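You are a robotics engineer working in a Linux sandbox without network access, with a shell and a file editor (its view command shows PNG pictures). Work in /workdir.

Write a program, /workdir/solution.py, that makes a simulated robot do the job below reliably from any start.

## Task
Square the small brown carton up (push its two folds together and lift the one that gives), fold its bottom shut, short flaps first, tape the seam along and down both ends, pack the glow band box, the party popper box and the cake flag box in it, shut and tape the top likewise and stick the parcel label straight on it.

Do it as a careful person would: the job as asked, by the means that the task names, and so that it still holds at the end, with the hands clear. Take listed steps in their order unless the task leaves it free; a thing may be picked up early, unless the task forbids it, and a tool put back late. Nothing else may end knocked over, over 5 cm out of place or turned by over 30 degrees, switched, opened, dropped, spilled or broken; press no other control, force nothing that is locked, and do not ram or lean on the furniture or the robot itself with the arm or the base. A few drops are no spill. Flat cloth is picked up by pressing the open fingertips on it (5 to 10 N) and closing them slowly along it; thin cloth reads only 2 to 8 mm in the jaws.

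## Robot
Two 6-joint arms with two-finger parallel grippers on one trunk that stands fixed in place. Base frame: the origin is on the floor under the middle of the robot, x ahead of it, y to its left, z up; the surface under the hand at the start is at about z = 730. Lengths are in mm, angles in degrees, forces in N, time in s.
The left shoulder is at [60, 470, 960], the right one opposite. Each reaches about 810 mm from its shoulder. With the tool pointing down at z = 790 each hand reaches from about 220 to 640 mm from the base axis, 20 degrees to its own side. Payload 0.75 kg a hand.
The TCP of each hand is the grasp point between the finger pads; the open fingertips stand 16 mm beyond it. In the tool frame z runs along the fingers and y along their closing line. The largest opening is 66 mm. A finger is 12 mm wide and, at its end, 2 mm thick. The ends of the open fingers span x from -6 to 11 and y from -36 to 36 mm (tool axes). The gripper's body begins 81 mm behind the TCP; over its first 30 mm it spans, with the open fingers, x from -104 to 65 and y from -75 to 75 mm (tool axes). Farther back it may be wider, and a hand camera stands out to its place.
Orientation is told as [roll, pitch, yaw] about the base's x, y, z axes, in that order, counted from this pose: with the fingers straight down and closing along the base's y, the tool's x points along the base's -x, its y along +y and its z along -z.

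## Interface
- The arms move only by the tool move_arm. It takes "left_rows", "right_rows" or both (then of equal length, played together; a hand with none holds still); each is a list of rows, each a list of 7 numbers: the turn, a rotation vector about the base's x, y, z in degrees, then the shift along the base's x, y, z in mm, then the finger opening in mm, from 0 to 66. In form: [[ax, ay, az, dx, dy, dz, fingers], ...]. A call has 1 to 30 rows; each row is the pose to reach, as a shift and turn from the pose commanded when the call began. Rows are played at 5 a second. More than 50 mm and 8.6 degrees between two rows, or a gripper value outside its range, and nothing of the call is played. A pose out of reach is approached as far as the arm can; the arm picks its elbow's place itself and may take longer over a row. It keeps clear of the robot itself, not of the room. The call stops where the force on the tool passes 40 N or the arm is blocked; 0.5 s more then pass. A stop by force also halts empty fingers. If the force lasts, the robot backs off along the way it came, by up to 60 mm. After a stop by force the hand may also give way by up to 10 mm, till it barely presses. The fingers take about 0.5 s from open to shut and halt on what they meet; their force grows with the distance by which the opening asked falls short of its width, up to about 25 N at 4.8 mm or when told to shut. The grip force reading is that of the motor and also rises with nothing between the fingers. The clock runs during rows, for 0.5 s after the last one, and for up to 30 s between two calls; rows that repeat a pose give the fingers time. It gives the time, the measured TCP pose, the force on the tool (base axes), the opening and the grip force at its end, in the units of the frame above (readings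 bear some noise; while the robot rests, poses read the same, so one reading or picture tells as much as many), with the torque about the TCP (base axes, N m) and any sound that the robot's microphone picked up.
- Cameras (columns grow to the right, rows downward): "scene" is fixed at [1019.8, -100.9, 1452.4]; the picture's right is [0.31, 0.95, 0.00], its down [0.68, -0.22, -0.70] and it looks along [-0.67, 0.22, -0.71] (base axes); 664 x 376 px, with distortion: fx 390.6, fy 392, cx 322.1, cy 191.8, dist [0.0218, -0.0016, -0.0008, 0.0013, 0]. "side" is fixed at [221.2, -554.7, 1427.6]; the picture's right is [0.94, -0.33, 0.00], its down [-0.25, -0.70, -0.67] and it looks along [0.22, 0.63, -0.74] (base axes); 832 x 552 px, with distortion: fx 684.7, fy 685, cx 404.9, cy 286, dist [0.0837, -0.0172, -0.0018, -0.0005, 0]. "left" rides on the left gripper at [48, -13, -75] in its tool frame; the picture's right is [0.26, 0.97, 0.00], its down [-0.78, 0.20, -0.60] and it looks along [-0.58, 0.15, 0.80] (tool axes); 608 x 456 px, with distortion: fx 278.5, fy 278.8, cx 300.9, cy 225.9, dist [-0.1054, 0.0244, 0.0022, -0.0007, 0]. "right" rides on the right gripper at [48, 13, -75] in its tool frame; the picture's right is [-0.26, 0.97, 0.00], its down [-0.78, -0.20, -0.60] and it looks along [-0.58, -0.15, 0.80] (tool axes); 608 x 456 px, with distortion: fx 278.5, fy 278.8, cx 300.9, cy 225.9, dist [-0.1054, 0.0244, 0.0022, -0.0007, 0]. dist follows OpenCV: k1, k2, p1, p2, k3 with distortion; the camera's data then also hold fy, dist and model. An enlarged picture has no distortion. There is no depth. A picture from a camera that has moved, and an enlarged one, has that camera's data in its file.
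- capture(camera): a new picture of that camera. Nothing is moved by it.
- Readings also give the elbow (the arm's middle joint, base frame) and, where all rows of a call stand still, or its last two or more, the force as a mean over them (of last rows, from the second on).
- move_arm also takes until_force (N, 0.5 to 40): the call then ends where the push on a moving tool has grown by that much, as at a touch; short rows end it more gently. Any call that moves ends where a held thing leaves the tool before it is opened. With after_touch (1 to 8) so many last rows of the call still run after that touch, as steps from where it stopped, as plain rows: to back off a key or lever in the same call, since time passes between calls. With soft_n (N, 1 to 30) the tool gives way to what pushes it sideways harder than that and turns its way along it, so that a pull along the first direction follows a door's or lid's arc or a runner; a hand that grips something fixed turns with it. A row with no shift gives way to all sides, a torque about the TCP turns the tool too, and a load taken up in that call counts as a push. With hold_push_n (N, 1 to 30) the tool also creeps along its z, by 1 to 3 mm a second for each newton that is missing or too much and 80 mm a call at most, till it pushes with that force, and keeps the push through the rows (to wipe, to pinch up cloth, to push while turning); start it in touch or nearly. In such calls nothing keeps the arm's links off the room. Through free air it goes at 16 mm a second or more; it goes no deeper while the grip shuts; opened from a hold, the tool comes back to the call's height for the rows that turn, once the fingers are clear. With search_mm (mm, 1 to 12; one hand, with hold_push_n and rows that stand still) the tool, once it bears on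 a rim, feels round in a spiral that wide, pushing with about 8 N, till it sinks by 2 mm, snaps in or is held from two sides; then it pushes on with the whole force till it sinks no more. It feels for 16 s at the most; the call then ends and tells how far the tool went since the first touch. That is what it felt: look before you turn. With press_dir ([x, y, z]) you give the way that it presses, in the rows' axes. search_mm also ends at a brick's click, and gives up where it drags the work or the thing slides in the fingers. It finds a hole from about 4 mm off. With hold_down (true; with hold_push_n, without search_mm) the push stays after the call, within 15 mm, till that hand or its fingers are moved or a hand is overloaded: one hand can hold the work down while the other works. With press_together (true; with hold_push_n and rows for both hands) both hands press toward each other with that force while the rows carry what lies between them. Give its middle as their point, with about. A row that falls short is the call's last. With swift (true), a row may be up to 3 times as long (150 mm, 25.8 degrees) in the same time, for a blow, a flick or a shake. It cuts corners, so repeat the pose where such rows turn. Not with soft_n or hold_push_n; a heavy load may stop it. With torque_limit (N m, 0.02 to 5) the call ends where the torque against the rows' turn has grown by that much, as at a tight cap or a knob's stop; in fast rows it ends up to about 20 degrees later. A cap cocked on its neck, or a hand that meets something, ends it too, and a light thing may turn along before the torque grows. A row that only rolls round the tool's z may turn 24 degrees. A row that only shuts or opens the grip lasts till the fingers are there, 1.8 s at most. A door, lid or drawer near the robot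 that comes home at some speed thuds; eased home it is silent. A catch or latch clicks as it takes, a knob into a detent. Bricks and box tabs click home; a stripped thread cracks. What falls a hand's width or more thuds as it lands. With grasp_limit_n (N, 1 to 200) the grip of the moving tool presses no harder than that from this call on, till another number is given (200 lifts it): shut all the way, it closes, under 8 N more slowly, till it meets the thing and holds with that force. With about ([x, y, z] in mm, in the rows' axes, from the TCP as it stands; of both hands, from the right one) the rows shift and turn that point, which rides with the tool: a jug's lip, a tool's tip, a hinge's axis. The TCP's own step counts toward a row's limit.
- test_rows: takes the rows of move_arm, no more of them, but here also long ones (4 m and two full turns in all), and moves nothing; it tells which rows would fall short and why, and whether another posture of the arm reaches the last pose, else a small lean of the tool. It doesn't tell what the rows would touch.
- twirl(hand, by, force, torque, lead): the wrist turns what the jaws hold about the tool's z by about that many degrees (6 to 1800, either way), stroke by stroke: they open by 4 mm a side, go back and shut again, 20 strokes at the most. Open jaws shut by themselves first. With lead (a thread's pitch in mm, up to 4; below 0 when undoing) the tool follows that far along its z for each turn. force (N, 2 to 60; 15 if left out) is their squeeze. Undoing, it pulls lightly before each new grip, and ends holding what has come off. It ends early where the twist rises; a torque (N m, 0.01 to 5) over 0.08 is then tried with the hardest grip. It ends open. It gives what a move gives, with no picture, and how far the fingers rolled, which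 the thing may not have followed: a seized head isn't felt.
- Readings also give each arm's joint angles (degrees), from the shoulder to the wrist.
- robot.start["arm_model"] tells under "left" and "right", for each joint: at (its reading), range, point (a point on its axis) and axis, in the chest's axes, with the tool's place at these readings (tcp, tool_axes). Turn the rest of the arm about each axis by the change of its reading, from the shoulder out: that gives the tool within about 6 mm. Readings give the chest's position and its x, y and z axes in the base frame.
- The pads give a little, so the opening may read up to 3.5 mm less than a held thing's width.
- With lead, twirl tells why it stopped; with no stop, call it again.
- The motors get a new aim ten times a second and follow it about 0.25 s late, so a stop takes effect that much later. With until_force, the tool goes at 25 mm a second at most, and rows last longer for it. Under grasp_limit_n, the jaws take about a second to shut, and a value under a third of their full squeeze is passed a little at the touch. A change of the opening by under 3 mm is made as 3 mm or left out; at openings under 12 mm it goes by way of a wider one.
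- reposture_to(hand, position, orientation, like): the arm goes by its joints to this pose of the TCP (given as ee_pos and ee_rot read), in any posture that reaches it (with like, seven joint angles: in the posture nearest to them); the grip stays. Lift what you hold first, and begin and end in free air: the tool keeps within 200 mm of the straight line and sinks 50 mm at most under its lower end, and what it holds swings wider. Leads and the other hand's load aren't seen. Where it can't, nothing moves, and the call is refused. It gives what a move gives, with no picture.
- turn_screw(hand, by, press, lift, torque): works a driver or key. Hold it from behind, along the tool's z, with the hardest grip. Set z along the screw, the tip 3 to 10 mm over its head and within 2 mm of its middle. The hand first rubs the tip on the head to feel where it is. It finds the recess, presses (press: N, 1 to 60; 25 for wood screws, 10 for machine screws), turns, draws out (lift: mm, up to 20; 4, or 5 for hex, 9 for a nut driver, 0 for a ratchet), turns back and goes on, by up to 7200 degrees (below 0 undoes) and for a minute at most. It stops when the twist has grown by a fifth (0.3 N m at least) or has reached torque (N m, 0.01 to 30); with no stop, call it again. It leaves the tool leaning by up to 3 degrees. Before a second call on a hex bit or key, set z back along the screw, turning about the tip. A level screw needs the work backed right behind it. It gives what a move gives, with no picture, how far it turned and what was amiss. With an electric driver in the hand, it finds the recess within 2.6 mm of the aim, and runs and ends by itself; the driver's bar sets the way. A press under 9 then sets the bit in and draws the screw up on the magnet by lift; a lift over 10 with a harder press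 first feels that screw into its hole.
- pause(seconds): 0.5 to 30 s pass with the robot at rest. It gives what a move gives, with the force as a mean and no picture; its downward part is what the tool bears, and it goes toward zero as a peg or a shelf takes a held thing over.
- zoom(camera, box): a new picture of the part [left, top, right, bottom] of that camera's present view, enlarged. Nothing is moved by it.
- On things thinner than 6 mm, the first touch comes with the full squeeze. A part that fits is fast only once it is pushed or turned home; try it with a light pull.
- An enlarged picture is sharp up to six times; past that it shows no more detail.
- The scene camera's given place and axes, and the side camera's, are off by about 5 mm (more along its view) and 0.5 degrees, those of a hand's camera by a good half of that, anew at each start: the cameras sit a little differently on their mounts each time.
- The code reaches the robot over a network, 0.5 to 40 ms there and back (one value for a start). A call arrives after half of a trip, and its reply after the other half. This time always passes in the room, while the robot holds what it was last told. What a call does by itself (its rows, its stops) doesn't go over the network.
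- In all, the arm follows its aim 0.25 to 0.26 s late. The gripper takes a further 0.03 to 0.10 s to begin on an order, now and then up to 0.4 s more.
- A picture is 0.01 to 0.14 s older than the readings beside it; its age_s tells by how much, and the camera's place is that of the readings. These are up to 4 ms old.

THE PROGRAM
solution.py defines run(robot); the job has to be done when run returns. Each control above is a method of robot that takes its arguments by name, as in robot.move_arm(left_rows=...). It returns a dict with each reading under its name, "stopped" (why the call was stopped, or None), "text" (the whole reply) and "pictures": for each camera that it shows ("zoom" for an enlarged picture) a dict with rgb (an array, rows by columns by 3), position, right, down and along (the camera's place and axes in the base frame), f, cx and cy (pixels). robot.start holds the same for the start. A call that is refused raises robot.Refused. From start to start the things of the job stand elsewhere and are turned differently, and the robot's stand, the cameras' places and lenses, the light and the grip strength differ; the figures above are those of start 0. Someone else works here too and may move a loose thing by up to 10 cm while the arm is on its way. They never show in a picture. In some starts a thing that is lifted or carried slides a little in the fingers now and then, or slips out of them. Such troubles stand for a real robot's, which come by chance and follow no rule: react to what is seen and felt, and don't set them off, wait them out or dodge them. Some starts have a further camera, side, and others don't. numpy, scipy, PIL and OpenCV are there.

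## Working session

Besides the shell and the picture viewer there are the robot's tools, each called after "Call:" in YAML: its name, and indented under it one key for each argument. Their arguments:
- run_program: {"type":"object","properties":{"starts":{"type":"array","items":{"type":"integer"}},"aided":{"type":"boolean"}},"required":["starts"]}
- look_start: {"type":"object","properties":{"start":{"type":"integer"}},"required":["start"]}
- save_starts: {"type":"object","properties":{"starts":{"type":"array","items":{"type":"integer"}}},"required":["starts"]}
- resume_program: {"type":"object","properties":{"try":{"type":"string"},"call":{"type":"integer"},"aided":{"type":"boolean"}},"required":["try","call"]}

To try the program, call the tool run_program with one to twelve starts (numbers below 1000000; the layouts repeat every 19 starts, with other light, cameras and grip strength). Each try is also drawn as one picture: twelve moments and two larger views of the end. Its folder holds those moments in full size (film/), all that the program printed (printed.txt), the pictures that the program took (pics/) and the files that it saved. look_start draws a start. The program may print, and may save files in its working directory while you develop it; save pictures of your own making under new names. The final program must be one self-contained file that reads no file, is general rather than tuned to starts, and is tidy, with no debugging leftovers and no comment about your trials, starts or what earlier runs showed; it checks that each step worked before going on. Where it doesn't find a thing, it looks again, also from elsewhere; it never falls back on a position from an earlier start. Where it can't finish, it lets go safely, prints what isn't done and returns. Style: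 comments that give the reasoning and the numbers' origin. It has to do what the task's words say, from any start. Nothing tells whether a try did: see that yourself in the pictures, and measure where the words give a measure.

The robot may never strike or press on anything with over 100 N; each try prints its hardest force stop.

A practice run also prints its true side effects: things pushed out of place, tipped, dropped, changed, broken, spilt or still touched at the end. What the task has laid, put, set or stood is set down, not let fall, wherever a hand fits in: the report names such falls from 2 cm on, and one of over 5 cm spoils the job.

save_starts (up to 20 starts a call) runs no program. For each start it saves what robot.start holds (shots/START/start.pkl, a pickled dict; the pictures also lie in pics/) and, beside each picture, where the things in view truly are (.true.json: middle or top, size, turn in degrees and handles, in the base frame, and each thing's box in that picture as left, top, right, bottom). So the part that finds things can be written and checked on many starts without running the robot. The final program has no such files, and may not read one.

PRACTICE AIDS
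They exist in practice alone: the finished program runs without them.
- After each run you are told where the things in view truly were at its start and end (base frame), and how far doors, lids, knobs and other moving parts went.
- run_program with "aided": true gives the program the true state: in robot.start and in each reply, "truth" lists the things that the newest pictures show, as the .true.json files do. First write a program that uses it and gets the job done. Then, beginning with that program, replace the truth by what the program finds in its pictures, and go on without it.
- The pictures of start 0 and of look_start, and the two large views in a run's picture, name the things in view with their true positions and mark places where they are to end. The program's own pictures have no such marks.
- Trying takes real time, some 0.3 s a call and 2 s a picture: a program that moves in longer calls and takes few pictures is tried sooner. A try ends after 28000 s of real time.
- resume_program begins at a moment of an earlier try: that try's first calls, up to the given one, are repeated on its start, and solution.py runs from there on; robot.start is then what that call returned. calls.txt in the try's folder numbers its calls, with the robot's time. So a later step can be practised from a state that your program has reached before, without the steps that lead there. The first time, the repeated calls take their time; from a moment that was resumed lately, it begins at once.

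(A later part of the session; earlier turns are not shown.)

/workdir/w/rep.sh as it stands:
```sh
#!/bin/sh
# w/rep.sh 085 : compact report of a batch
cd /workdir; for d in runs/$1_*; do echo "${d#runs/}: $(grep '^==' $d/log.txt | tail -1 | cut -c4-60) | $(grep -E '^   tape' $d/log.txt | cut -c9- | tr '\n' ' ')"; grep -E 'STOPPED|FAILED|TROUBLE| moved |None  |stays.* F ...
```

Call:
run_program:
  starts: [22,23,26,27,28,30,31,32,33,24]
  aided: true

```text
start 22: the program ran to its end; ended at 1569 s after 640 calls; force stops 0; side effects: none; picture: runs/089_start22/film.png
truly, at the start (base frame, mm): small brown carton middle [395.0, 62.0, 732.0], turned -80.0 degrees; glow band box middle [325.0, -264.0, 757.0], turned 6.0 degrees; small brown carton inside top [351.0, 55.0, 808.0], turned -80.0 degrees; party popper box middle [394.0, 352.0, 760.0], turned -99.0 degrees; cake flag box middle [310.0, 365.0, 755.0], turned -99.0 degrees; parcel label middle [507.0, 335.0, 814.0], turned -99.0 degrees; small brown carton back bottom flap middle [332.0, -100.0, 741.0], turned to 0.0 degrees (shut 90.0, open 0.0); small brown carton front bottom flap middle [307.0, 48.0, 732.0], turned to 0.0 degrees (shut 90.0, open 0.0); label feeder middle [533.0, 331.0, 776.0], turned -99.0 degrees; small brown carton left bottom flap middle [305.0, 83.0, 738.0], turned to 0.0 degrees (shut 90.0, open 0.0); small brown carton back wall middle [419.0, -86.0, 741.0], turned to 178.0 degrees (shut 90.0, open 0.0); order board middle [433.0, 346.0, 734.0], turned -99.0 degrees; small brown carton left wall middle [389.0, 97.0, 738.0], turned to 2.0 degrees (shut 90.0, open 0.0); small brown carton back top flap middle [507.0, -71.0, 741.0], turned to 0.0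 degrees (shut 90.0, open 0.0); small brown carton front top flap middle [482.0, 77.0, 732.0], turned to 0.0 degrees (shut 90.0, open 0.0); small brown carton left top flap middle [473.0, 111.0, 738.0], turned to 0.0 degrees (shut 90.0, open 0.0)
truly, at the end (base frame, mm): small brown carton middle [430.0, -5.0, 782.0], turned -98.0 degrees; glow band box middle [310.0, 8.0, 755.0], turned -103.0 degrees; small brown carton inside top [354.0, 6.0, 738.0], turned -98.0 degrees; party popper box middle [371.0, -54.0, 758.0], turned 85.0 degrees; cake flag box middle [385.0, 60.0, 753.0], turned 80.0 degrees; parcel label middle [387.0, 0.0, 835.0], turned 173.0 degrees; small brown carton left top flap middle [365.0, 75.0, 829.0], turned to 89.7 degrees (shut 90.0, open 0.0); small brown carton right top flap middle [342.0, -70.0, 829.0], turned to 89.7 degrees (shut 90.0, open 0.0); small brown carton back top flap middle [315.0, 5.0, 833.0], turned to 90.0 degrees (shut 90.0, open 0.0); small brown carton front top flap middle [392.0, 0.0, 833.0], turned to 90.0 degrees (shut 90.0, open 0.0); small brown carton left wall middle [369.0, 113.0, 782.0], turned to 87.5 degrees (shut 90.0, open 0.0); small brown carton right wall middle [338.0, -108.0, 782.0], turned to 87.5 degrees (shut 90.0, open 0.0); small brown carton back wall middle [277.0, 10.0, 782.0], turned to 92.5 degrees (shut 90.0, open 0.0); small brown carton left bottom flap middle [365.0, 75.0, 735.0], turned to 89.7 degrees (shut 90.0, open 0.0); small brown carton back bottom flap middle [315.0, 5.0, 732.0], turned to 90.0 degrees (shut 90.0, open 0.0); small brown carton front bottom flap middle [392.0, 0.0, 732.0], turned to 90.0 degrees (shut 90.0, open 0.0)
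truly, parts that move: small brown carton back bottom flap turns from 90 (shut) to 0 (open) degrees: 0 at the start, 0 to 90.3 on the way, 90 at the end; small brown carton front bottom flap turns from 90 (shut) to 0 (open) degrees: 0 at the start, 0 to 90.3 on the way, 90 at the end; small brown carton left bottom flap turns from 90 (shut) to 0 (open) degrees: 0 at the start, 0 to 132.3 on the way, 89.7 at the end; small brown carton back wall turns from 90 (shut) to 0 (open) degrees: 178 at the start, 45.4 to 178 on the way, 92.5 at the end; small brown carton left wall turns from 90 (shut) to 0 (open) degrees: 2 at the start, 2 to 134.6 on the way, 87.5 at the end; small brown carton back top flap turns from 90 (shut) to 0 (open) degrees: 0 at the start, -23.9 to 90.3 on the way, 90 at the end; small brown carton front top flap turns from 90 (shut) to 0 (open) degrees: 0 at the start, -22.6 to 90.3 on the way, 90 at the end; small brown carton left top flap turns from 90 (shut) to 0 (open) degrees: 0 at the start, -1 to 108.5 on the way, 89.7 at the end

start 23: the program ran to its end; ended at 1752 s after 755 calls; force stops 1, the hardest at 40 N; side effects: none; picture: runs/089_start23/film.png
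truly, at the start (base frame, mm): small brown carton middle [342.0, 74.0, 732.0], turned -99.0 degrees; glow band box middle [302.0, -245.0, 757.0], turned -2.0 degrees; small brown carton inside top [298.0, 81.0, 808.0], turned -99.0 degrees; party popper box middle [323.0, 374.0, 760.0], turned -105.0 degrees; cake flag box middle [241.0, 397.0, 755.0], turned -105.0 degrees; parcel label middle [434.0, 344.0, 814.0], turned -105.0 degrees; small brown carton back wall middle [317.0, -74.0, 741.0], turned to 178.0 degrees (shut 90.0, open 0.0); small brown carton back bottom flap middle [230.0, -60.0, 741.0], turned to 0.0 degrees (shut 90.0, open 0.0); small brown carton front bottom flap middle [254.0, 88.0, 732.0], turned to 0.0 degrees (shut 90.0, open 0.0); small brown carton left wall middle [348.0, 108.0, 738.0], turned to 2.0 degrees (shut 90.0, open 0.0); small brown carton left bottom flap middle [264.0, 122.0, 738.0], turned to 0.0 degrees (shut 90.0, open 0.0); small brown carton back top flap middle [405.0, -89.0, 741.0], turned to 0.0 degrees (shut 90.0, open 0.0); small brown carton front top flap middle [430.0, 59.0, 732.0], turned to 0.0 degrees (shut 90.0, open 0.0); small brown carton left top flap middle [431.0, 95.0, 738.0], turned to 0.0 degrees (shut 90.0, open 0.0); small brown carton right top flap middle [395.0, -123.0, 734.0], turned to -0.0 degrees (shut 90.0, open 0.0); label feeder middle [459.0, 337.0, 776.0], turned -105.0 degrees
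truly, at the end (base frame, mm): small brown carton middle [432.0, 11.0, 782.0], turned -98.0 degrees; glow band box middle [327.0, 20.0, 755.0], turned -96.0 degrees; small brown carton inside top [356.0, 21.0, 738.0], turned -98.0 degrees; party popper box middle [379.0, -39.0, 758.0], turned 85.0 degrees; cake flag box middle [402.0, 68.0, 753.0], turned 81.0 degrees; parcel label middle [323.0, 23.0, 835.0], turned 172.0 degrees; small brown carton left top flap middle [368.0, 91.0, 829.0], turned to 89.9 degrees (shut 90.0, open 0.0); small brown carton right top flap middle [344.0, -55.0, 829.0], turned to 89.9 degrees (shut 90.0, open 0.0); small brown carton back top flap middle [317.0, 20.0, 833.0], turned to 90.1 degrees (shut 90.0, open 0.0); small brown carton front top flap middle [395.0, 16.0, 833.0], turned to 90.2 degrees (shut 90.0, open 0.0); small brown carton left wall middle [372.0, 129.0, 782.0], turned to 87.4 degrees (shut 90.0, open 0.0); small brown carton right wall middle [340.0, -93.0, 782.0], turned to 87.4 degrees (shut 90.0, open 0.0); small brown carton back wall middle [279.0, 26.0, 782.0], turned to 92.6 degrees (shut 90.0, open 0.0); small brown carton left bottom flap middle [368.0, 91.0, 735.0], turned to 89.7 degrees (shut 90.0, open 0.0); small brown carton back bottom flap middle [317.0, 20.0, 732.0], turned to 90.0 degrees (shut 90.0, open 0.0); label feeder middle [459.0, 337.0, 776.0], turned -105.0 degrees
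truly, parts that move: small brown carton back wall turns from 90 (shut) to 0 (open) degrees: 178 at the start, 45.4 to 178 on the way, 92.6 at the end; small brown carton back bottom flap turns from 90 (shut) to 0 (open) degrees: 0 at the start, -1.2 to 90.3 on the way, 90 at the end; small brown carton front bottom flap turns from 90 (shut) to 0 (open) degrees: 0 at the start, -1.1 to 90.3 on the way, 90 at the end; small brown carton left wall turns from 90 (shut) to 0 (open) degrees: 2 at the start, 2 to 134.6 on the way, 87.4 at the end; small brown carton left bottom flap turns from 90 (shut) to 0 (open) degrees: 0 at the start, 0 to 131.9 on the way, 89.7 at the end; small brown carton back top flap turns from 90 (shut) to 0 (open) degrees: 0 at the start, -22.9 to 90.3 on the way, 90.1 at the end; small brown carton front top flap turns from 90 (shut) to 0 (open) degrees: 0 at the start, -23 to 90.3 on the way, 90.2 at the end; small brown carton left top flap turns from 90 (shut) to 0 (open) degrees: 0 at the start, 0 to 120.7 on the way, 89.9 at the end

start 26: the simulator could not run this start; take another

start 27: the program did not end by itself; ended at 826 s after 392 calls; force stops 0; side effects: none; picture: runs/089_start27/film.png
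truly, at the start (base frame, mm): small brown carton middle [380.0, 105.0, 732.0], turned -90.0 degrees; glow band box middle [516.0, -326.0, 757.0], turned -103.0 degrees; small brown carton inside top [335.0, 105.0, 808.0], turned -90.0 degrees; party popper box middle [360.0, 335.0, 760.0], turned -90.0 degrees; cake flag box middle [275.0, 335.0, 755.0], turned -90.0 degrees; parcel label middle [475.0, 335.0, 814.0], turned -90.0 degrees; small brown carton back bottom flap middle [291.0, -45.0, 741.0], turned to 0.0 degrees (shut 90.0, open 0.0); label feeder middle [501.0, 335.0, 776.0], turned -90.0 degrees; small brown carton back wall middle [380.0, -45.0, 741.0], turned to 178.0 degrees (shut 90.0, open 0.0); small brown carton front bottom flap middle [291.0, 105.0, 732.0], turned to 0.0 degrees (shut 90.0, open 0.0); order board middle [400.0, 335.0, 734.0], turned -90.0 degrees; small brown carton left bottom flap middle [295.0, 140.0, 738.0], turned to 0.0 degrees (shut 90.0, open 0.0); small brown carton left wall middle [380.0, 140.0, 738.0], turned to 2.0 degrees (shut 90.0, open 0.0); small brown carton back top flap middle [469.0, -45.0, 741.0], turned to 0.0 degrees (shut 90.0, open 0.0); small brown carton right top flap middle [465.0, -80.0, 734.0], turned to -0.0 degrees (shut 90.0, open 0.0); small brown carton front top flap middle [469.0, 105.0, 732.0], turned to 0.0 degrees (shut 90.0, open 0.0)
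truly, at the end (base frame, mm): small brown carton middle [287.0, 8.0, 782.0], turned 83.0 degrees; glow band box middle [406.0, -3.0, 755.0], turned -99.0 degrees; small brown carton inside top [363.0, -2.0, 738.0], turned 83.0 degrees; party popper box middle [345.0, 56.0, 758.0], turned -96.0 degrees; cake flag box middle [275.0, 335.0, 755.0], turned -90.0 degrees; parcel label middle [475.0, 335.0, 814.0], turned -90.0 degrees; small brown carton right top flap middle [378.0, 112.0, 867.0], turned to -0.4 degrees (shut 90.0, open 0.0); small brown carton left top flap middle [349.0, -110.0, 867.0], turned to -0.3 degrees (shut 90.0, open 0.0); small brown carton front top flap middle [281.0, 9.0, 871.0], turned to -8.3 degrees (shut 90.0, open 0.0); small brown carton back top flap middle [445.0, -7.0, 871.0], turned to -7.9 degrees (shut 90.0, open 0.0); small brown carton right wall middle [378.0, 112.0, 782.0], turned to 87.6 degrees (shut 90.0, open 0.0); small brown carton left wall middle [349.0, -110.0, 782.0], turned to 87.6 degrees (shut 90.0, open 0.0); small brown carton back wall middle [440.0, -6.0, 782.0], turned to 92.4 degrees (shut 90.0, open 0.0); small brown carton right bottom flap middle [374.0, 74.0, 736.0], turned to 89.9 degrees (shut 90.0, open 0.0); small brown carton left bottom flap middle [352.0, -72.0, 736.0], turned to 89.9 degrees (shut 90.0, open 0.0); small brown carton front bottom flap middle [325.0, 3.0, 732.0], turned to 90.2 degrees (shut 90.0, open 0.0)
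truly, parts that move: small brown carton back bottom flap turns from 90 (shut) to 0 (open) degrees: 0 at the start, 0 to 90.3 on the way, 90.2 at the end; small brown carton back wall turns from 90 (shut) to 0 (open) degrees: 178 at the start, 45 to 178 on the way, 92.4 at the end; small brown carton front bottom flap turns from 90 (shut) to 0 (open) degrees: 0 at the start, 0 to 90.3 on the way, 90.2 at the end; small brown carton left bottom flap turns from 90 (shut) to 0 (open) degrees: 0 at the start, 0 to 129.6 on the way, 89.9 at the end; small brown carton left wall turns from 90 (shut) to 0 (open) degrees: 2 at the start, 2 to 135 on the way, 87.6 at the end; small brown carton back top flap turns from 90 (shut) to 0 (open) degrees: 0 at the start, -22.4 to 9.6 on the way, -7.9 at the end; small brown carton right top flap turns from 90 (shut) to 0 (open) degrees: -0 at the start, -0.4 to 0.5 on the way, -0.4 at the end; small brown carton front top flap turns from 90 (shut) to 0 (open) degrees: 0 at the start, -22.8 to 1.1 on the way, -8.3 at the end

start 28: the program did not end by itself; ended at 401 s after 199 calls; force stops 0; side effects: none; picture: runs/089_start28/film.png
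truly, at the start (base frame, mm): small brown carton middle [394.0, 90.0, 732.0], turned -87.0 degrees; glow band box middle [338.0, -221.0, 757.0], turned 3.0 degrees; small brown carton inside top [349.0, 88.0, 808.0], turned -87.0 degrees; party popper box middle [470.0, 355.0, 760.0], turned 80.0 degrees; cake flag box middle [554.0, 340.0, 755.0], turned 80.0 degrees; parcel label middle [357.0, 375.0, 814.0], turned 80.0 degrees; small brown carton back wall middle [400.0, -59.0, 741.0], turned to 178.0 degrees (shut 90.0, open 0.0); small brown carton back bottom flap middle [312.0, -63.0, 741.0], turned to 0.0 degrees (shut 90.0, open 0.0); small brown carton front bottom flap middle [305.0, 86.0, 732.0], turned to 0.0 degrees (shut 90.0, open 0.0); small brown carton back top flap middle [489.0, -55.0, 741.0], turned to 0.0 degrees (shut 90.0, open 0.0); small brown carton left bottom flap middle [307.0, 122.0, 738.0], turned to 0.0 degrees (shut 90.0, open 0.0); small brown carton left wall middle [392.0, 126.0, 738.0], turned to 2.0 degrees (shut 90.0, open 0.0); label feeder middle [331.0, 379.0, 776.0], turned 80.0 degrees; small brown carton front top flap middle [482.0, 94.0, 732.0], turned to 0.0 degrees (shut 90.0, open 0.0); small brown carton left top flap middle [477.0, 129.0, 738.0], turned to 0.0 degrees (shut 90.0, open 0.0); order board middle [430.0, 362.0, 734.0], turned 80.0 degrees
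truly, at the end (base frame, mm): small brown carton middle [345.0, 1.0, 732.0], turned -94.0 degrees; glow band box middle [338.0, -221.0, 757.0], turned 3.0 degrees; small brown carton inside top [301.0, 4.0, 808.0], turned -94.0 degrees; party popper box middle [470.0, 355.0, 760.0], turned 80.0 degrees; cake flag box middle [554.0, 340.0, 755.0], turned 80.0 degrees; parcel label middle [357.0, 375.0, 814.0], turned 80.0 degrees; small brown carton back bottom flap middle [256.0, -9.0, 884.0], turned to 0.2 degrees (shut 90.0, open 0.0); small brown carton back wall middle [344.0, -16.0, 885.0], turned to 96.5 degrees (shut 90.0, open 0.0); small brown carton right bottom flap middle [251.0, -112.0, 808.0], turned to -0.0 degrees (shut 90.0, open 0.0); small brown carton right wall middle [336.0, -119.0, 808.0], turned to 83.5 degrees (shut 90.0, open 0.0); small brown carton left wall middle [353.0, 104.0, 808.0], turned to 83.5 degrees (shut 90.0, open 0.0); small brown carton left top flap middle [438.0, 98.0, 808.0], turned to 0.0 degrees (shut 90.0, open 0.0); small brown carton back top flap middle [433.0, -23.0, 884.0], turned to 0.0 degrees (shut 90.0, open 0.0); small brown carton left bottom flap middle [269.0, 111.0, 808.0], turned to -0.0 degrees (shut 90.0, open 0.0); small brown carton right top flap middle [421.0, -126.0, 808.0], turned to -0.1 degrees (shut 90.0, open 0.0); label feeder middle [331.0, 379.0, 776.0], turned 80.0 degrees
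truly, parts that move: small brown carton back wall turns from 90 (shut) to 0 (open) degrees: 178 at the start, 46.6 to 178 on the way, 96.5 at the end; small brown carton back bottom flap turns from 90 (shut) to 0 (open) degrees: 0 at the start, 0 to 0.2 on the way, 0.2 at the end; small brown carton front bottom flap turns from 90 (shut) to 0 (open) degrees: 0 at the start, 0 to 0.1 on the way, 0.1 at the end; small brown carton back top flap turns from 90 (shut) to 0 (open) degrees: 0 at the start, 0 to 0 on the way, 0 at the end; small brown carton left bottom flap turns from 90 (shut) to 0 (open) degrees: 0 at the start, 0 to 0 on the way, -0 at the end; small brown carton left wall turns from 90 (shut) to 0 (open) degrees: 2 at the start, 2 to 133.5 on the way, 83.5 at the end; small brown carton front top flap turns from 90 (shut) to 0 (open) degrees: 0 at the start, 0 to 7.5 on the way, 1.2 at the end; small brown carton left top flap turns from 90 (shut) to 0 (open) degrees: 0 at the start, 0 to 0 on the way, 0 at the end

start 30: the program ran to its end; ended at 1622 s after 700 calls; force stops 0; side effects: none; picture: runs/089_start30/film.png
truly, at the start (base frame, mm): small brown carton middle [395.0, 79.0, 732.0], turned -78.0 degrees; glow band box middle [411.0, -374.0, 757.0], turned 0.0 degrees; small brown carton inside top [351.0, 70.0, 808.0], turned -78.0 degrees; party popper box middle [422.0, 317.0, 760.0], turned -86.0 degrees; cake flag box middle [338.0, 311.0, 755.0], turned -86.0 degrees; parcel label middle [537.0, 325.0, 814.0], turned -86.0 degrees; small brown carton back bottom flap middle [338.0, -86.0, 741.0], turned to 0.0 degrees (shut 90.0, open 0.0); small brown carton back wall middle [425.0, -68.0, 741.0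], turned to 178.0 degrees (shut 90.0, open 0.0); small brown carton left wall middle [388.0, 113.0, 738.0], turned to 2.0 degrees (shut 90.0, open 0.0); small brown carton front bottom flap middle [308.0, 61.0, 732.0], turned to 0.0 degrees (shut 90.0, open 0.0); small brown carton left bottom flap middle [304.0, 96.0, 738.0], turned to 0.0 degrees (shut 90.0, open 0.0); order board middle [462.0, 320.0, 734.0], turned -86.0 degrees; small brown carton back top flap middle [512.0, -50.0, 741.0], turned to 0.0 degrees (shut 90.0, open 0.0); small brown carton left top flap middle [471.0, 131.0, 738.0], turned to 0.0 degrees (shut 90.0, open 0.0); label feeder middle [563.0, 326.0, 776.0], turned -86.0 degrees; small brown carton front top flap middle [482.0, 97.0, 732.0], turned to 0.0 degrees (shut 90.0, open 0.0)
truly, at the end (base frame, mm): small brown carton middle [432.0, -2.0, 782.0], turned -96.0 degrees; glow band box middle [305.0, 5.0, 755.0], turned -96.0 degrees; small brown carton inside top [355.0, 6.0, 738.0], turned -96.0 degrees; party popper box middle [374.0, -50.0, 758.0], turned 85.0 degrees; cake flag box middle [383.0, 62.0, 753.0], turned 85.0 degrees; parcel label middle [387.0, -2.0, 835.0], turned 174.0 degrees; small brown carton left top flap middle [364.0, 76.0, 829.0], turned to 90.0 degrees (shut 90.0, open 0.0); small brown carton right top flap middle [346.0, -70.0, 829.0], turned to 90.0 degrees (shut 90.0, open 0.0); small brown carton back top flap middle [316.0, 4.0, 833.0], turned to 90.3 degrees (shut 90.0, open 0.0); small brown carton front top flap middle [394.0, 2.0, 833.0], turned to 90.3 degrees (shut 90.0, open 0.0); small brown carton right wall middle [343.0, -108.0, 782.0], turned to 87.5 degrees (shut 90.0, open 0.0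); small brown carton left wall middle [367.0, 114.0, 782.0], turned to 87.5 degrees (shut 90.0, open 0.0); small brown carton back wall middle [278.0, 8.0, 782.0], turned to 92.5 degrees (shut 90.0, open 0.0); small brown carton left bottom flap middle [364.0, 76.0, 735.0], turned to 89.7 degrees (shut 90.0, open 0.0); small brown carton back bottom flap middle [316.0, 4.0, 732.0], turned to 90.0 degrees (shut 90.0, open 0.0); small brown carton front bottom flap middle [394.0, 2.0, 732.0], turned to 90.0 degrees (shut 90.0, open 0.0)
truly, parts that move: small brown carton back bottom flap turns from 90 (shut) to 0 (open) degrees: 0 at the start, 0 to 90.3 on the way, 90 at the end; small brown carton back wall turns from 90 (shut) to 0 (open) degrees: 178 at the start, 45 to 178 on the way, 92.5 at the end; small brown carton left wall turns from 90 (shut) to 0 (open) degrees: 2 at the start, 2 to 135 on the way, 87.5 at the end; small brown carton front bottom flap turns from 90 (shut) to 0 (open) degrees: 0 at the start, 0 to 90.3 on the way, 90 at the end; small brown carton left bottom flap turns from 90 (shut) to 0 (open) degrees: 0 at the start, 0 to 128.3 on the way, 89.7 at the end; small brown carton back top flap turns from 90 (shut) to 0 (open) degrees: 0 at the start, -23.9 to 90.3 on the way, 90.3 at the end; small brown carton left top flap turns from 90 (shut) to 0 (open) degrees: 0 at the start, 0 to 122.3 on the way, 90 at the end; small brown carton front top flap turns from 90 (shut) to 0 (open) degrees: 0 at the start, -24.7 to 90.3 on the way, 90.3 at the end

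start 31: the program ran to its end; ended at 1498 s after 613 calls; force stops 0; side effects: none; picture: runs/089_start31/film.png
truly, at the start (base frame, mm): small brown carton middle [398.0, 81.0, 732.0], turned -99.0 degrees; glow band box middle [365.0, -233.0, 757.0], turned -7.0 degrees; small brown carton inside top [354.0, 88.0, 808.0], turned -99.0 degrees; party popper box middle [386.0, 363.0, 760.0], turned -100.0 degrees; cake flag box middle [302.0, 378.0, 755.0], turned -100.0 degrees; parcel label middle [499.0, 343.0, 814.0], turned -100.0 degrees; small brown carton back bottom flap middle [286.0, -53.0, 741.0], turned to 0.0 degrees (shut 90.0, open 0.0); small brown carton front bottom flap middle [310.0, 95.0, 732.0], turned to 0.0 degrees (shut 90.0, open 0.0); small brown carton back wall middle [374.0, -67.0, 741.0], turned to 178.0 degrees (shut 90.0, open 0.0); small brown carton left bottom flap middle [320.0, 129.0, 738.0], turned to 0.0 degrees (shut 90.0, open 0.0); small brown carton left wall middle [404.0, 116.0, 738.0], turned to 2.0 degrees (shut 90.0, open 0.0); small brown carton back top flap middle [462.0, -81.0, 741.0], turned to 0.0 degrees (shut 90.0, open 0.0); small brown carton front top flap middle [486.0, 67.0, 732.0], turned to 0.0 degrees (shut 90.0, open 0.0); small brown carton left top flap middle [487.0, 102.0, 738.0], turned to 0.0 degrees (shut 90.0, open 0.0); order board middle [425.0, 356.0, 734.0], turned -100.0 degrees; label feeder middle [525.0, 339.0, 776.0], turned -100.0 degrees
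truly, at the end (base frame, mm): small brown carton middle [425.0, -1.0, 782.0], turned -96.0 degrees; glow band box middle [303.0, 9.0, 755.0], turned -96.0 degrees; small brown carton inside top [349.0, 7.0, 738.0], turned -96.0 degrees; party popper box middle [369.0, -53.0, 758.0], turned 86.0 degrees; cake flag box middle [374.0, 60.0, 753.0], turned 87.0 degrees; parcel label middle [382.0, 0.0, 835.0], turned 176.0 degrees; small brown carton right top flap middle [339.0, -70.0, 829.0], turned to 90.0 degrees (shut 90.0, open 0.0); small brown carton left top flap middle [358.0, 77.0, 829.0], turned to 90.0 degrees (shut 90.0, open 0.0); small brown carton front top flap middle [387.0, 3.0, 833.0], turned to 90.3 degrees (shut 90.0, open 0.0); small brown carton back top flap middle [310.0, 4.0, 833.0], turned to 90.3 degrees (shut 90.0, open 0.0); small brown carton right wall middle [337.0, -108.0, 782.0], turned to 87.5 degrees (shut 90.0, open 0.0); small brown carton left wall middle [360.0, 115.0, 782.0], turned to 87.5 degrees (shut 90.0, open 0.0); small brown carton back wall middle [272.0, 8.0, 782.0], turned to 92.5 degrees (shut 90.0, open 0.0); small brown carton left bottom flap middle [358.0, 77.0, 735.0], turned to 89.7 degrees (shut 90.0, open 0.0); red tape gun middle [412.0, -360.0, 768.0], turned -7.0 degrees; small brown carton front bottom flap middle [387.0, 3.0, 732.0], turned to 90.0 degrees (shut 90.0, open 0.0)
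truly, parts that move: small brown carton back bottom flap turns from 90 (shut) to 0 (open) degrees: 0 at the start, 0 to 90.3 on the way, 90 at the end; small brown carton front bottom flap turns from 90 (shut) to 0 (open) degrees: 0 at the start, 0 to 90.3 on the way, 90 at the end; small brown carton back wall turns from 90 (shut) to 0 (open) degrees: 178 at the start, 45 to 178 on the way, 92.5 at the end; small brown carton left bottom flap turns from 90 (shut) to 0 (open) degrees: 0 at the start, 0 to 127.2 on the way, 89.7 at the end; small brown carton left wall turns from 90 (shut) to 0 (open) degrees: 2 at the start, 2 to 135 on the way, 87.5 at the end; small brown carton back top flap turns from 90 (shut) to 0 (open) degrees: 0 at the start, -21.4 to 90.3 on the way, 90.3 at the end; small brown carton front top flap turns from 90 (shut) to 0 (open) degrees: 0 at the start, -23.2 to 90.3 on the way, 90.3 at the end; small brown carton left top flap turns from 90 (shut) to 0 (open) degrees: 0 at the start, -1.7 to 120.4 on the way, 90 at the end

start 32: the program ran to its end; ended at 1755 s after 750 calls; force stops 0; side effects: none; picture: runs/089_start32/film.png
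truly, at the start (base frame, mm): small brown carton middle [369.0, 97.0, 732.0], turned -74.0 degrees; glow band box middle [378.0, -231.0, 757.0], turned -1.0 degrees; small brown carton inside top [326.0, 85.0, 808.0], turned -74.0 degrees; party popper box middle [416.0, 338.0, 760.0], turned -82.0 degrees; cake flag box middle [331.0, 326.0, 755.0], turned -82.0 degrees; parcel label middle [529.0, 354.0, 814.0], turned -82.0 degrees; small brown carton back bottom flap middle [324.0, -72.0, 741.0], turned to 0.0 degrees (shut 90.0, open 0.0); small brown carton front bottom flap middle [284.0, 73.0, 732.0], turned to 0.0 degrees (shut 90.0, open 0.0); small brown carton left bottom flap middle [278.0, 108.0, 738.0], turned to 0.0 degrees (shut 90.0, open 0.0); small brown carton right bottom flap middle [338.0, -104.0, 734.0], turned to -0.0 degrees (shut 90.0, open 0.0); small brown carton back wall middle [410.0, -47.0, 741.0], turned to 178.0 degrees (shut 90.0, open 0.0); small brown carton left wall middle [359.0, 131.0, 738.0], turned to 2.0 degrees (shut 90.0, open 0.0); small brown carton right wall middle [419.0, -81.0, 734.0], turned to 2.0 degrees (shut 90.0, open 0.0); small brown carton back top flap middle [495.0, -23.0, 741.0], turned to 0.0 degrees (shut 90.0, open 0.0); small brown carton front top flap middle [455.0, 121.0, 732.0], turned to 0.0 degrees (shut 90.0, open 0.0); small brown carton left top flap middle [441.0, 154.0, 738.0], turned to 0.0 degrees (shut 90.0, open 0.0)
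truly, at the end (base frame, mm): small brown carton middle [451.0, 17.0, 782.0], turned -86.0 degrees; glow band box middle [324.0, 6.0, 755.0], turned -91.0 degrees; small brown carton inside top [374.0, 11.0, 738.0], turned -86.0 degrees; party popper box middle [402.0, -41.0, 758.0], turned 96.0 degrees; cake flag box middle [390.0, 71.0, 753.0], turned 94.0 degrees; parcel label middle [409.0, 6.0, 835.0], turned -175.0 degrees; small brown carton left top flap middle [371.0, 82.0, 829.0], turned to 90.0 degrees (shut 90.0, open 0.0); small brown carton right top flap middle [378.0, -65.0, 829.0], turned to 90.0 degrees (shut 90.0, open 0.0); small brown carton back top flap middle [336.0, 2.0, 833.0], turned to 90.3 degrees (shut 90.0, open 0.0); small brown carton front top flap middle [413.0, 14.0, 833.0], turned to 90.3 degrees (shut 90.0, open 0.0); small brown carton left wall middle [366.0, 120.0, 782.0], turned to 87.4 degrees (shut 90.0, open 0.0); small brown carton right wall middle [382.0, -103.0, 782.0], turned to 87.4 degrees (shut 90.0, open 0.0); small brown carton back wall middle [298.0, 0.0, 782.0], turned to 92.6 degrees (shut 90.0, open 0.0); small brown carton left bottom flap middle [371.0, 82.0, 735.0], turned to 89.7 degrees (shut 90.0, open 0.0); small brown carton right bottom flap middle [378.0, -65.0, 735.0], turned to 89.7 degrees (shut 90.0, open 0.0); small brown carton back bottom flap middle [336.0, 2.0, 732.0], turned to 90.0 degrees (shut 90.0, open 0.0)
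truly, parts that move: small brown carton back bottom flap turns from 90 (shut) to 0 (open) degrees: 0 at the start, 0 to 90.3 on the way, 90 at the end; small brown carton front bottom flap turns from 90 (shut) to 0 (open) degrees: 0 at the start, 0 to 90.3 on the way, 90 at the end; small brown carton left bottom flap turns from 90 (shut) to 0 (open) degrees: 0 at the start, 0 to 131.1 on the way, 89.7 at the end; small brown carton right bottom flap turns from 90 (shut) to 0 (open) degrees: -0 at the start, -0 to 129.8 on the way, 89.7 at the end; small brown carton back wall turns from 90 (shut) to 0 (open) degrees: 178 at the start, 45 to 178 on the way, 92.6 at the end; small brown carton left wall turns from 90 (shut) to 0 (open) degrees: 2 at the start, 2 to 135 on the way, 87.4 at the end; small brown carton right wall turns from 90 (shut) to 0 (open) degrees: 2 at the start, 2 to 135 on the way, 87.4 at the end; small brown carton back top flap turns from 90 (shut) to 0 (open) degrees: 0 at the start, -25.1 to 90.3 on the way, 90.3 at the end

start 33: the program ran to its end; ended at 1560 s after 628 calls; force stops 0; side effects: none; picture: runs/089_start33/film.png
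truly, at the start (base frame, mm): small brown carton middle [367.0, 78.0, 732.0], turned -103.0 degrees; glow band box middle [343.0, -260.0, 757.0], turned 0.0 degrees; small brown carton inside top [324.0, 88.0, 808.0], turned -103.0 degrees; party popper box middle [361.0, 373.0, 760.0], turned -102.0 degrees; cake flag box middle [278.0, 391.0, 755.0], turned -102.0 degrees; parcel label middle [474.0, 350.0, 814.0], turned -102.0 degrees; small brown carton back bottom flap middle [247.0, -49.0, 741.0], turned to 0.0 degrees (shut 90.0, open 0.0); small brown carton back wall middle [334.0, -68.0, 741.0], turned to 178.0 degrees (shut 90.0, open 0.0); small brown carton front bottom flap middle [280.0, 97.0, 732.0], turned to 0.0 degrees (shut 90.0, open 0.0); small brown carton right bottom flap middle [244.0, -84.0, 734.0], turned to -0.0 degrees (shut 90.0, open 0.0); small brown carton left bottom flap middle [292.0, 131.0, 738.0], turned to 0.0 degrees (shut 90.0, open 0.0); small brown carton right wall middle [326.0, -103.0, 734.0], turned to 2.0 degrees (shut 90.0, open 0.0); small brown carton left wall middle [375.0, 112.0, 738.0], turned to 2.0 degrees (shut 90.0, open 0.0); label feeder middle [499.0, 344.0, 776.0], turned -102.0 degrees; small brown carton back top flap middle [421.0, -88.0, 741.0], turned to 0.0 degrees (shut 90.0, open 0.0); order board middle [401.0, 365.0, 734.0], turned -102.0 degrees
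truly, at the end (base frame, mm): small brown carton middle [431.0, -5.0, 782.0], turned -97.0 degrees; glow band box middle [308.0, 6.0, 755.0], turned -97.0 degrees; small brown carton inside top [355.0, 4.0, 738.0], turned -97.0 degrees; party popper box middle [375.0, -55.0, 758.0], turned 85.0 degrees; cake flag box middle [384.0, 58.0, 753.0], turned 83.0 degrees; parcel label middle [392.0, 5.0, 835.0], turned 174.0 degrees; small brown carton left top flap middle [365.0, 74.0, 829.0], turned to 90.0 degrees (shut 90.0, open 0.0); small brown carton right top flap middle [344.0, -71.0, 829.0], turned to 90.0 degrees (shut 90.0, open 0.0); small brown carton back top flap middle [316.0, 4.0, 833.0], turned to 90.1 degrees (shut 90.0, open 0.0); small brown carton front top flap middle [393.0, 0.0, 833.0], turned to 90.3 degrees (shut 90.0, open 0.0); small brown carton left wall middle [368.0, 113.0, 782.0], turned to 87.7 degrees (shut 90.0, open 0.0); small brown carton right wall middle [340.0, -109.0, 782.0], turned to 87.7 degrees (shut 90.0, open 0.0); small brown carton back wall middle [278.0, 8.0, 782.0], turned to 92.3 degrees (shut 90.0, open 0.0); small brown carton left bottom flap middle [365.0, 74.0, 735.0], turned to 89.7 degrees (shut 90.0, open 0.0); small brown carton right bottom flap middle [344.0, -71.0, 735.0], turned to 89.7 degrees (shut 90.0, open 0.0); small brown carton back bottom flap middle [316.0, 4.0, 732.0], turned to 90.0 degrees (shut 90.0, open 0.0)
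truly, parts that move: small brown carton back bottom flap turns from 90 (shut) to 0 (open) degrees: 0 at the start, 0 to 90.3 on the way, 90 at the end; small brown carton back wall turns from 90 (shut) to 0 (open) degrees: 178 at the start, 45 to 178 on the way, 92.3 at the end; small brown carton front bottom flap turns from 90 (shut) to 0 (open) degrees: 0 at the start, 0 to 90.3 on the way, 90 at the end; small brown carton right bottom flap turns from 90 (shut) to 0 (open) degrees: -0 at the start, -0 to 122.7 on the way, 89.7 at the end; small brown carton left bottom flap turns from 90 (shut) to 0 (open) degrees: 0 at the start, 0 to 128.4 on the way, 89.7 at the end; small brown carton right wall turns from 90 (shut) to 0 (open) degrees: 2 at the start, 2 to 135 on the way, 87.7 at the end; small brown carton left wall turns from 90 (shut) to 0 (open) degrees: 2 at the start, 2 to 135 on the way, 87.7 at the end; small brown carton back top flap turns from 90 (shut) to 0 (open) degrees: 0 at the start, -21.6 to 90.3 on the way, 90.1 at the end

start 24: the program ran to its end; ended at 1541 s after 642 calls; force stops 0; side effects: none; picture: runs/089_start24/film.png
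truly, at the start (base frame, mm): small brown carton middle [317.0, 84.0, 732.0], turned -75.0 degrees; glow band box middle [329.0, -228.0, 757.0], turned 1.0 degrees; small brown carton inside top [274.0, 73.0, 808.0], turned -75.0 degrees; party popper box middle [448.0, 334.0, 760.0], turned 88.0 degrees; cake flag box middle [533.0, 331.0, 755.0], turned 88.0 degrees; parcel label middle [333.0, 337.0, 814.0], turned 88.0 degrees; label feeder middle [307.0, 338.0, 776.0], turned 88.0 degrees; small brown carton back wall middle [355.0, -61.0, 741.0], turned to 178.0 degrees (shut 90.0, open 0.0); order board middle [408.0, 335.0, 734.0], turned 88.0 degrees; small brown carton back top flap middle [441.0, -38.0, 741.0], turned to 0.0 degrees (shut 90.0, open 0.0); small brown carton back bottom flap middle [269.0, -84.0, 741.0], turned to 0.0 degrees (shut 90.0, open 0.0); small brown carton left wall middle [308.0, 118.0, 738.0], turned to 2.0 degrees (shut 90.0, open 0.0); small brown carton front top flap middle [403.0, 107.0, 732.0], turned to 0.0 degrees (shut 90.0, open 0.0); small brown carton front bottom flap middle [231.0, 61.0, 732.0], turned to 0.0 degrees (shut 90.0, open 0.0); small brown carton left top flap middle [390.0, 140.0, 738.0], turned to 0.0 degrees (shut 90.0, open 0.0); small brown carton left bottom flap middle [226.0, 96.0, 738.0], turned to 0.0 degrees (shut 90.0, open 0.0)
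truly, at the end (base frame, mm): small brown carton middle [464.0, -15.0, 782.0], turned -111.0 degrees; glow band box middle [349.0, 28.0, 755.0], turned -115.0 degrees; small brown carton inside top [392.0, 12.0, 738.0], turned -111.0 degrees; party popper box middle [397.0, -47.0, 758.0], turned -109.0 degrees; cake flag box middle [431.0, 57.0, 753.0], turned -110.0 degrees; parcel label middle [362.0, 24.0, 835.0], turned 160.0 degrees; small brown carton right top flap middle [364.0, -59.0, 829.0], turned to 89.9 degrees (shut 90.0, open 0.0); small brown carton left top flap middle [418.0, 78.0, 829.0], turned to 89.9 degrees (shut 90.0, open 0.0); small brown carton back top flap middle [354.0, 20.0, 833.0], turned to 90.2 degrees (shut 90.0, open 0.0); small brown carton front top flap middle [428.0, -1.0, 833.0], turned to 90.2 degrees (shut 90.0, open 0.0); small brown carton right wall middle [352.0, -95.0, 782.0], turned to 87.4 degrees (shut 90.0, open 0.0); small brown carton left wall middle [430.0, 114.0, 782.0], turned to 87.4 degrees (shut 90.0, open 0.0); small brown carton back wall middle [318.0, 33.0, 782.0], turned to 92.6 degrees (shut 90.0, open 0.0); label feeder middle [307.0, 338.0, 776.0], turned 88.0 degrees; small brown carton left bottom flap middle [419.0, 78.0, 735.0], turned to 89.7 degrees (shut 90.0, open 0.0); red tape gun middle [391.0, -348.0, 768.0], turned 2.0 degrees
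truly, parts that move: small brown carton back wall turns from 90 (shut) to 0 (open) degrees: 178 at the start, 45 to 178 on the way, 92.6 at the end; small brown carton back top flap turns from 90 (shut) to 0 (open) degrees: 0 at the start, -22.7 to 90.3 on the way, 90.2 at the end; small brown carton back bottom flap turns from 90 (shut) to 0 (open) degrees: 0 at the start, 0 to 90.3 on the way, 90 at the end; small brown carton left wall turns from 90 (shut) to 0 (open) degrees: 2 at the start, 2 to 135 on the way, 87.4 at the end; small brown carton front top flap turns from 90 (shut) to 0 (open) degrees: 0 at the start, -22.1 to 90.3 on the way, 90.2 at the end; small brown carton front bottom flap turns from 90 (shut) to 0 (open) degrees: 0 at the start, 0 to 90.3 on the way, 90 at the end; small brown carton left top flap turns from 90 (shut) to 0 (open) degrees: 0 at the start, -0.2 to 120.5 on the way, 89.9 at the end; small brown carton left bottom flap turns from 90 (shut) to 0 (open) degrees: 0 at the start, 0 to 129.1 on the way, 89.7 at the end
```

```bash
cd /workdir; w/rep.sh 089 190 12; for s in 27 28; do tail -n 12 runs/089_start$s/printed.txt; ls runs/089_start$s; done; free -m
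```

```text
089_start22: done at call 640, 3329s | ......######### ############### #.....######### ############### 
    #364 STOPPED stopped in row 8 (left hand): the held thing left the tool; the commanded pose is now the 
    #555 STOPPED stopped in row 17 (right hand): the held thing left the tool; the commanded pose is now th
089_start23: done at call 755, 3638s | ......#######.. ......######### ############### #.....######### ############### 
    TROUBLE #123 Trouble with folding the short bottom flaps: a short flap has not stayed down ['fold_short:1705']
    TROUBLE #239 Trouble with taping the bottom: the tape has not stuck all the way ['tape_half:1849']
    #518 STOPPED stopped in row 19 (right hand): the force on the tool passed its limit at 40 N (the readin
    TROUBLE #518 Trouble with shutting the top: stopped in row 19 (right hand): the force on the tool passed its limit at 40 N (the readings are from after the stop); the commanded pose is now t
089_start24: done at call 642, 3320s | ......######### ############### #.....######### ############### 
    TROUBLE #111 Trouble with folding the short bottom flaps: a short flap has not stayed down ['fold_short:1705']
089_start26: 15 taping the top at call 476, 2268s | ......########. .############## 
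    #85 stays carton False true off 4 r0.29
    #335 stays carton False true off 9 r0.32
089_start27: 11 packing the party popper box at call 369, 1480s | ......######### ############### 
089_start28: 2 standing it bottom up at call 89, 285s | 
    #95 stays carton False true off 2 r0.33
    #120 carton v46 None  | true [367.8,-11.4] az 82.0 sh 84 [0,0,0,0] 3s
    #124 carton v48 None  | true [367.8,-11.4] az 82.0 sh 84 [0,0,0,0] 5s
    #128 carton v50 None  | true [367.8,-11.4] az 82.0 sh 84 [0,0,0,0] 7s
    #128 carton v50 None  | true [367.8,-11.4] az 82.0 sh 84 [0,0,0,0] 6s
    TROUBLE #128 Trouble with standing it bottom up: the carton has not turned ['stand_up:1624', 'roll:1612', 'see_turned:1618']
    #138 stays carton False true off 1 r0.32
    #163 carton v58 None  | true [381,-13.4] az 83.0 sh 84 [0,0,0,0] 2s
    #167 carton v60 None  | true [381,-13.4] az 83.0 sh 84 [0,0,0,0] 4s
    #171 carton v62 None  | true [381,-13.4] az 83.0 sh 84 [0,0,0,0] 6s
    #171 carton v62 None  | true [381,-13.4] az 83.0 sh 84 [0,0,0,0] 7s
    TROUBLE #171 Trouble with standing it bottom up: the carton has not turned ['stand_up:1624', 'roll:1612', 'see_turned:1618']
089_start30: done at call 700, 3380s | ......######... ......######### ############### #.....######### ############### 
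    #87 stays carton False true off 4 r0.37
    TROUBLE #221 Trouble with taping the bottom: the tape has not stuck all the way ['tape_half:1849']
    #367 stays carton False true off 3 r0.46
089_start31: done at call 613, 3299s | ......######### ############### #.....######### ############### 
089_start32: done at call 750, 3674s | ......######### #########..#### ############### ......######### ############### 
    #89 stays carton False true off 2 r0.33
    TROUBLE #320 Trouble with taping the rest of the bottom: the tape has not stuck all the way ['tape_half:1849']
    #376 held_gun v94 None  | true [61.9,-10.5,23.2] hang 30.5 pry -6.3 3s
    #401 stays carton False true off 0 r0.48
    #477   moved party popper box [416.0, 338.0, 760.0] [392.0, 319.0, 760.0] -82.0
    #481 stays party popper box False true off 31 r0.08
089_start33: done at call 628, 3284s | ......######### ############### #.....######### ############### 
calls.txt
film
film.png
keys.pkl
log.txt
pics
printed.txt
solution.py
state.pkl
trace.txt
calls.txt
film
film.png
keys.pkl
log.txt
pics
printed.txt
solution.py
state.pkl
trace.txt
               total        used        free      shared  buff/cache   available
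Mem:            3984         310        3748          13         100        3674
Swap:              0           0           0
```

View /workdir/runs/089_start28/film.png

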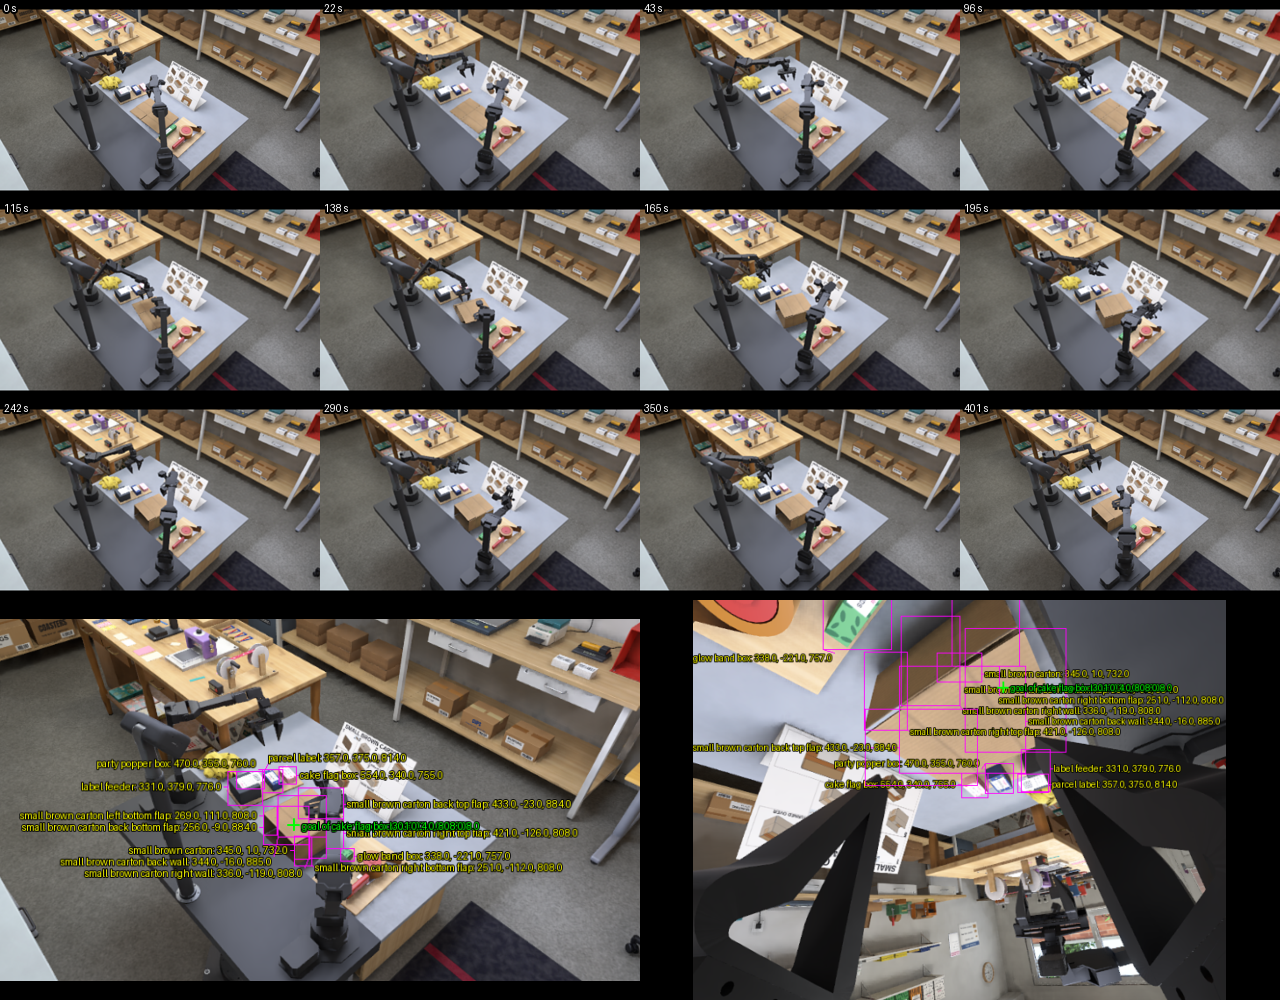

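```bash
cd /workdir; for d in runs/085_* runs/089_*; do a=$(awk '/^== 2 /{exit} / carton v/{l=$0} END{print l}' $d/log.txt | sed 's/.*az \([0-9.]*\) sh \([0-9]*\).*true.* sh \([0-9]*\).*/az \1 sh \2 true \3/'); b=$(awk '/^==/{on=($2==2)} on&&/ carton v/{l=$0} END{print l}' $d/log.txt | sed 's/.*true \(.*\) sh \([0-9]*\).*/\1 sh \2/'); c=$(awk '/^==/{on=($2==4)} on&&/ carton v/{l=$0} END{print l}' $d/log.txt | sed 's/.*true.* sh \([0-9]*\).*/\1/'); [ -n "$b" ] && echo "${d#runs/} $a -> $b -> $c | $(grep roll $d/trace.txt | sed -n 2p | sed 's/.*l p=[^ ]* \(e=[^ ]* F=[^ ]*\).* r p=[^ ]* \(e=[^ ]* F=[^ ]*\).*/\1 \2/')"; done
```

```text
085_start19 az 86.3 sh 87 true 87 -> [332.7,1.4] az 82.0 sh 88 -> 88 | e=[-2.1,-0.4,0.5] F=[-7,17,7] e=[-0.1,-0.8,0.9] F=[-7,-17,7]
085_start20 az 88.6 sh 86 true 87 -> [338.9,3.4] az 82.0 sh 89 -> 89 | e=[-1.4,-0.3,0.5] F=[-7,17,6] e=[2.1,-0.4,1.4] F=[-7,-17,7]
085_start21 az 85.9 sh 86 true 86 -> [334.8,3.2] az 82.0 sh 89 -> 88 | e=[0.9,-1,-0.5] F=[-8,18,8] e=[1.1,-0.9,-0.9] F=[-7,-20,9]
085_start24 az 90.5 sh 84 true 84 -> [339.7,0.2] az 82.0 sh 88 -> 88 | e=[-2.6,-1.6,3.2] F=[-9,16,8] e=[-1.1,2.1,2.1] F=[-7,-15,6]
085_start25 az 72.1 sh 86 true 86 -> [339.7,-4.4] az 78.0 sh 93 -> 88 | e=[-0.4,-1.3,-0.3] F=[-4,14,4] e=[0.4,2.8,3.7] F=[-10,-17,6]
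085_start29 az 99.6 sh 86 true 87 -> [330.7,3.6] az 82.0 sh 89 -> 88 | e=[2.1,-0,2.5] F=[-9,21,10] e=[0.2,-2.5,-0.9] F=[-1,-17,5]
085_start35 az 80.1 sh 88 true 87 -> [329.9,3.8] az 82.0 sh 90 -> 88 | e=[-1,-0.5,2.5] F=[-7,19,7] e=[2.5,-1.7,0.8] F=[-11,-20,9]
089_start22 #81 carton v36 [428.2,-18.8] az 104.5 sh 87 [0,0,0,0] r0.46 | true None  -> [337.5,-3.8] az 81.0 sh 89 -> 88 | e=[-0.6,-0.9,0.7] F=[-10,18,8] e=[-1.5,0.6,-0.5] F=[-2,-14,5]
089_start23 az 102.5 sh 85 true 85 -> [337.6,0.6] az 83.0 sh 87 -> 88 | e=[-0.4,-1.4,2] F=[-11,19,9] e=[0.5,0.1,-0.6] F=[-2,-15,4]
089_start24 az 92.6 sh 86 true 86 -> [342.8,1] az 81.0 sh 90 -> 88 | e=[-3.1,-2.4,-0.8] F=[-7,14,5] e=[1.5,1.7,1.7] F=[-8,-14,6]
089_start26 az 91.4 sh 86 true 85 -> [335.7,-1.5] az 82.0 sh 89 -> 88 | e=[-3.5,-3.4,0.2] F=[-9,15,8] e=[0.3,2.1,0.4] F=[-4,-12,6]
089_start27 az 102.4 sh 86 true 86 -> [330.9,4.8] az 83.0 sh 89 -> 88 | e=[-1.2,0.2,2.5] F=[-10,19,9] e=[-1.5,0.4,0.9] F=[-3,-14,5]
089_start28 az 70.9 sh 84 true 84 -> [344.4,-7.5] az 86.0 sh 84 ->  | e=[-3.7,-2.7,1.1] F=[6,11,2] e=[1.1,1.1,2.1] F=[-7,-16,7]
089_start30 az 88.8 sh 86 true 86 -> [340.8,0.3] az 81.0 sh 90 -> 88 | e=[-0.1,0.4,0.7] F=[-8,21,8] e=[2.4,-2,1] F=[-5,-18,7]
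089_start31 az 95.9 sh 86 true 86 -> [329.7,0.4] az 83.0 sh 88 -> 88 | e=[-1.7,-2,2.5] F=[-9,13,7] e=[-1.3,2.1,0.6] F=[-5,-13,5]
089_start32 az 88.8 sh 86 true 86 -> [335.7,-0.6] az 80.0 sh 91 -> 88 | e=[-1.2,0.6,1.9] F=[-8,22,8] e=[2,-1.2,1.1] F=[-7,-20,8]
089_start33 az 90.4 sh 86 true 86 -> [333.6,-2.3] az 80.0 sh 90 -> 88 | e=[-4,-4.5,0.3] F=[-6,10,8] e=[0.6,2.4,2.2] F=[-4,-9,6]
```

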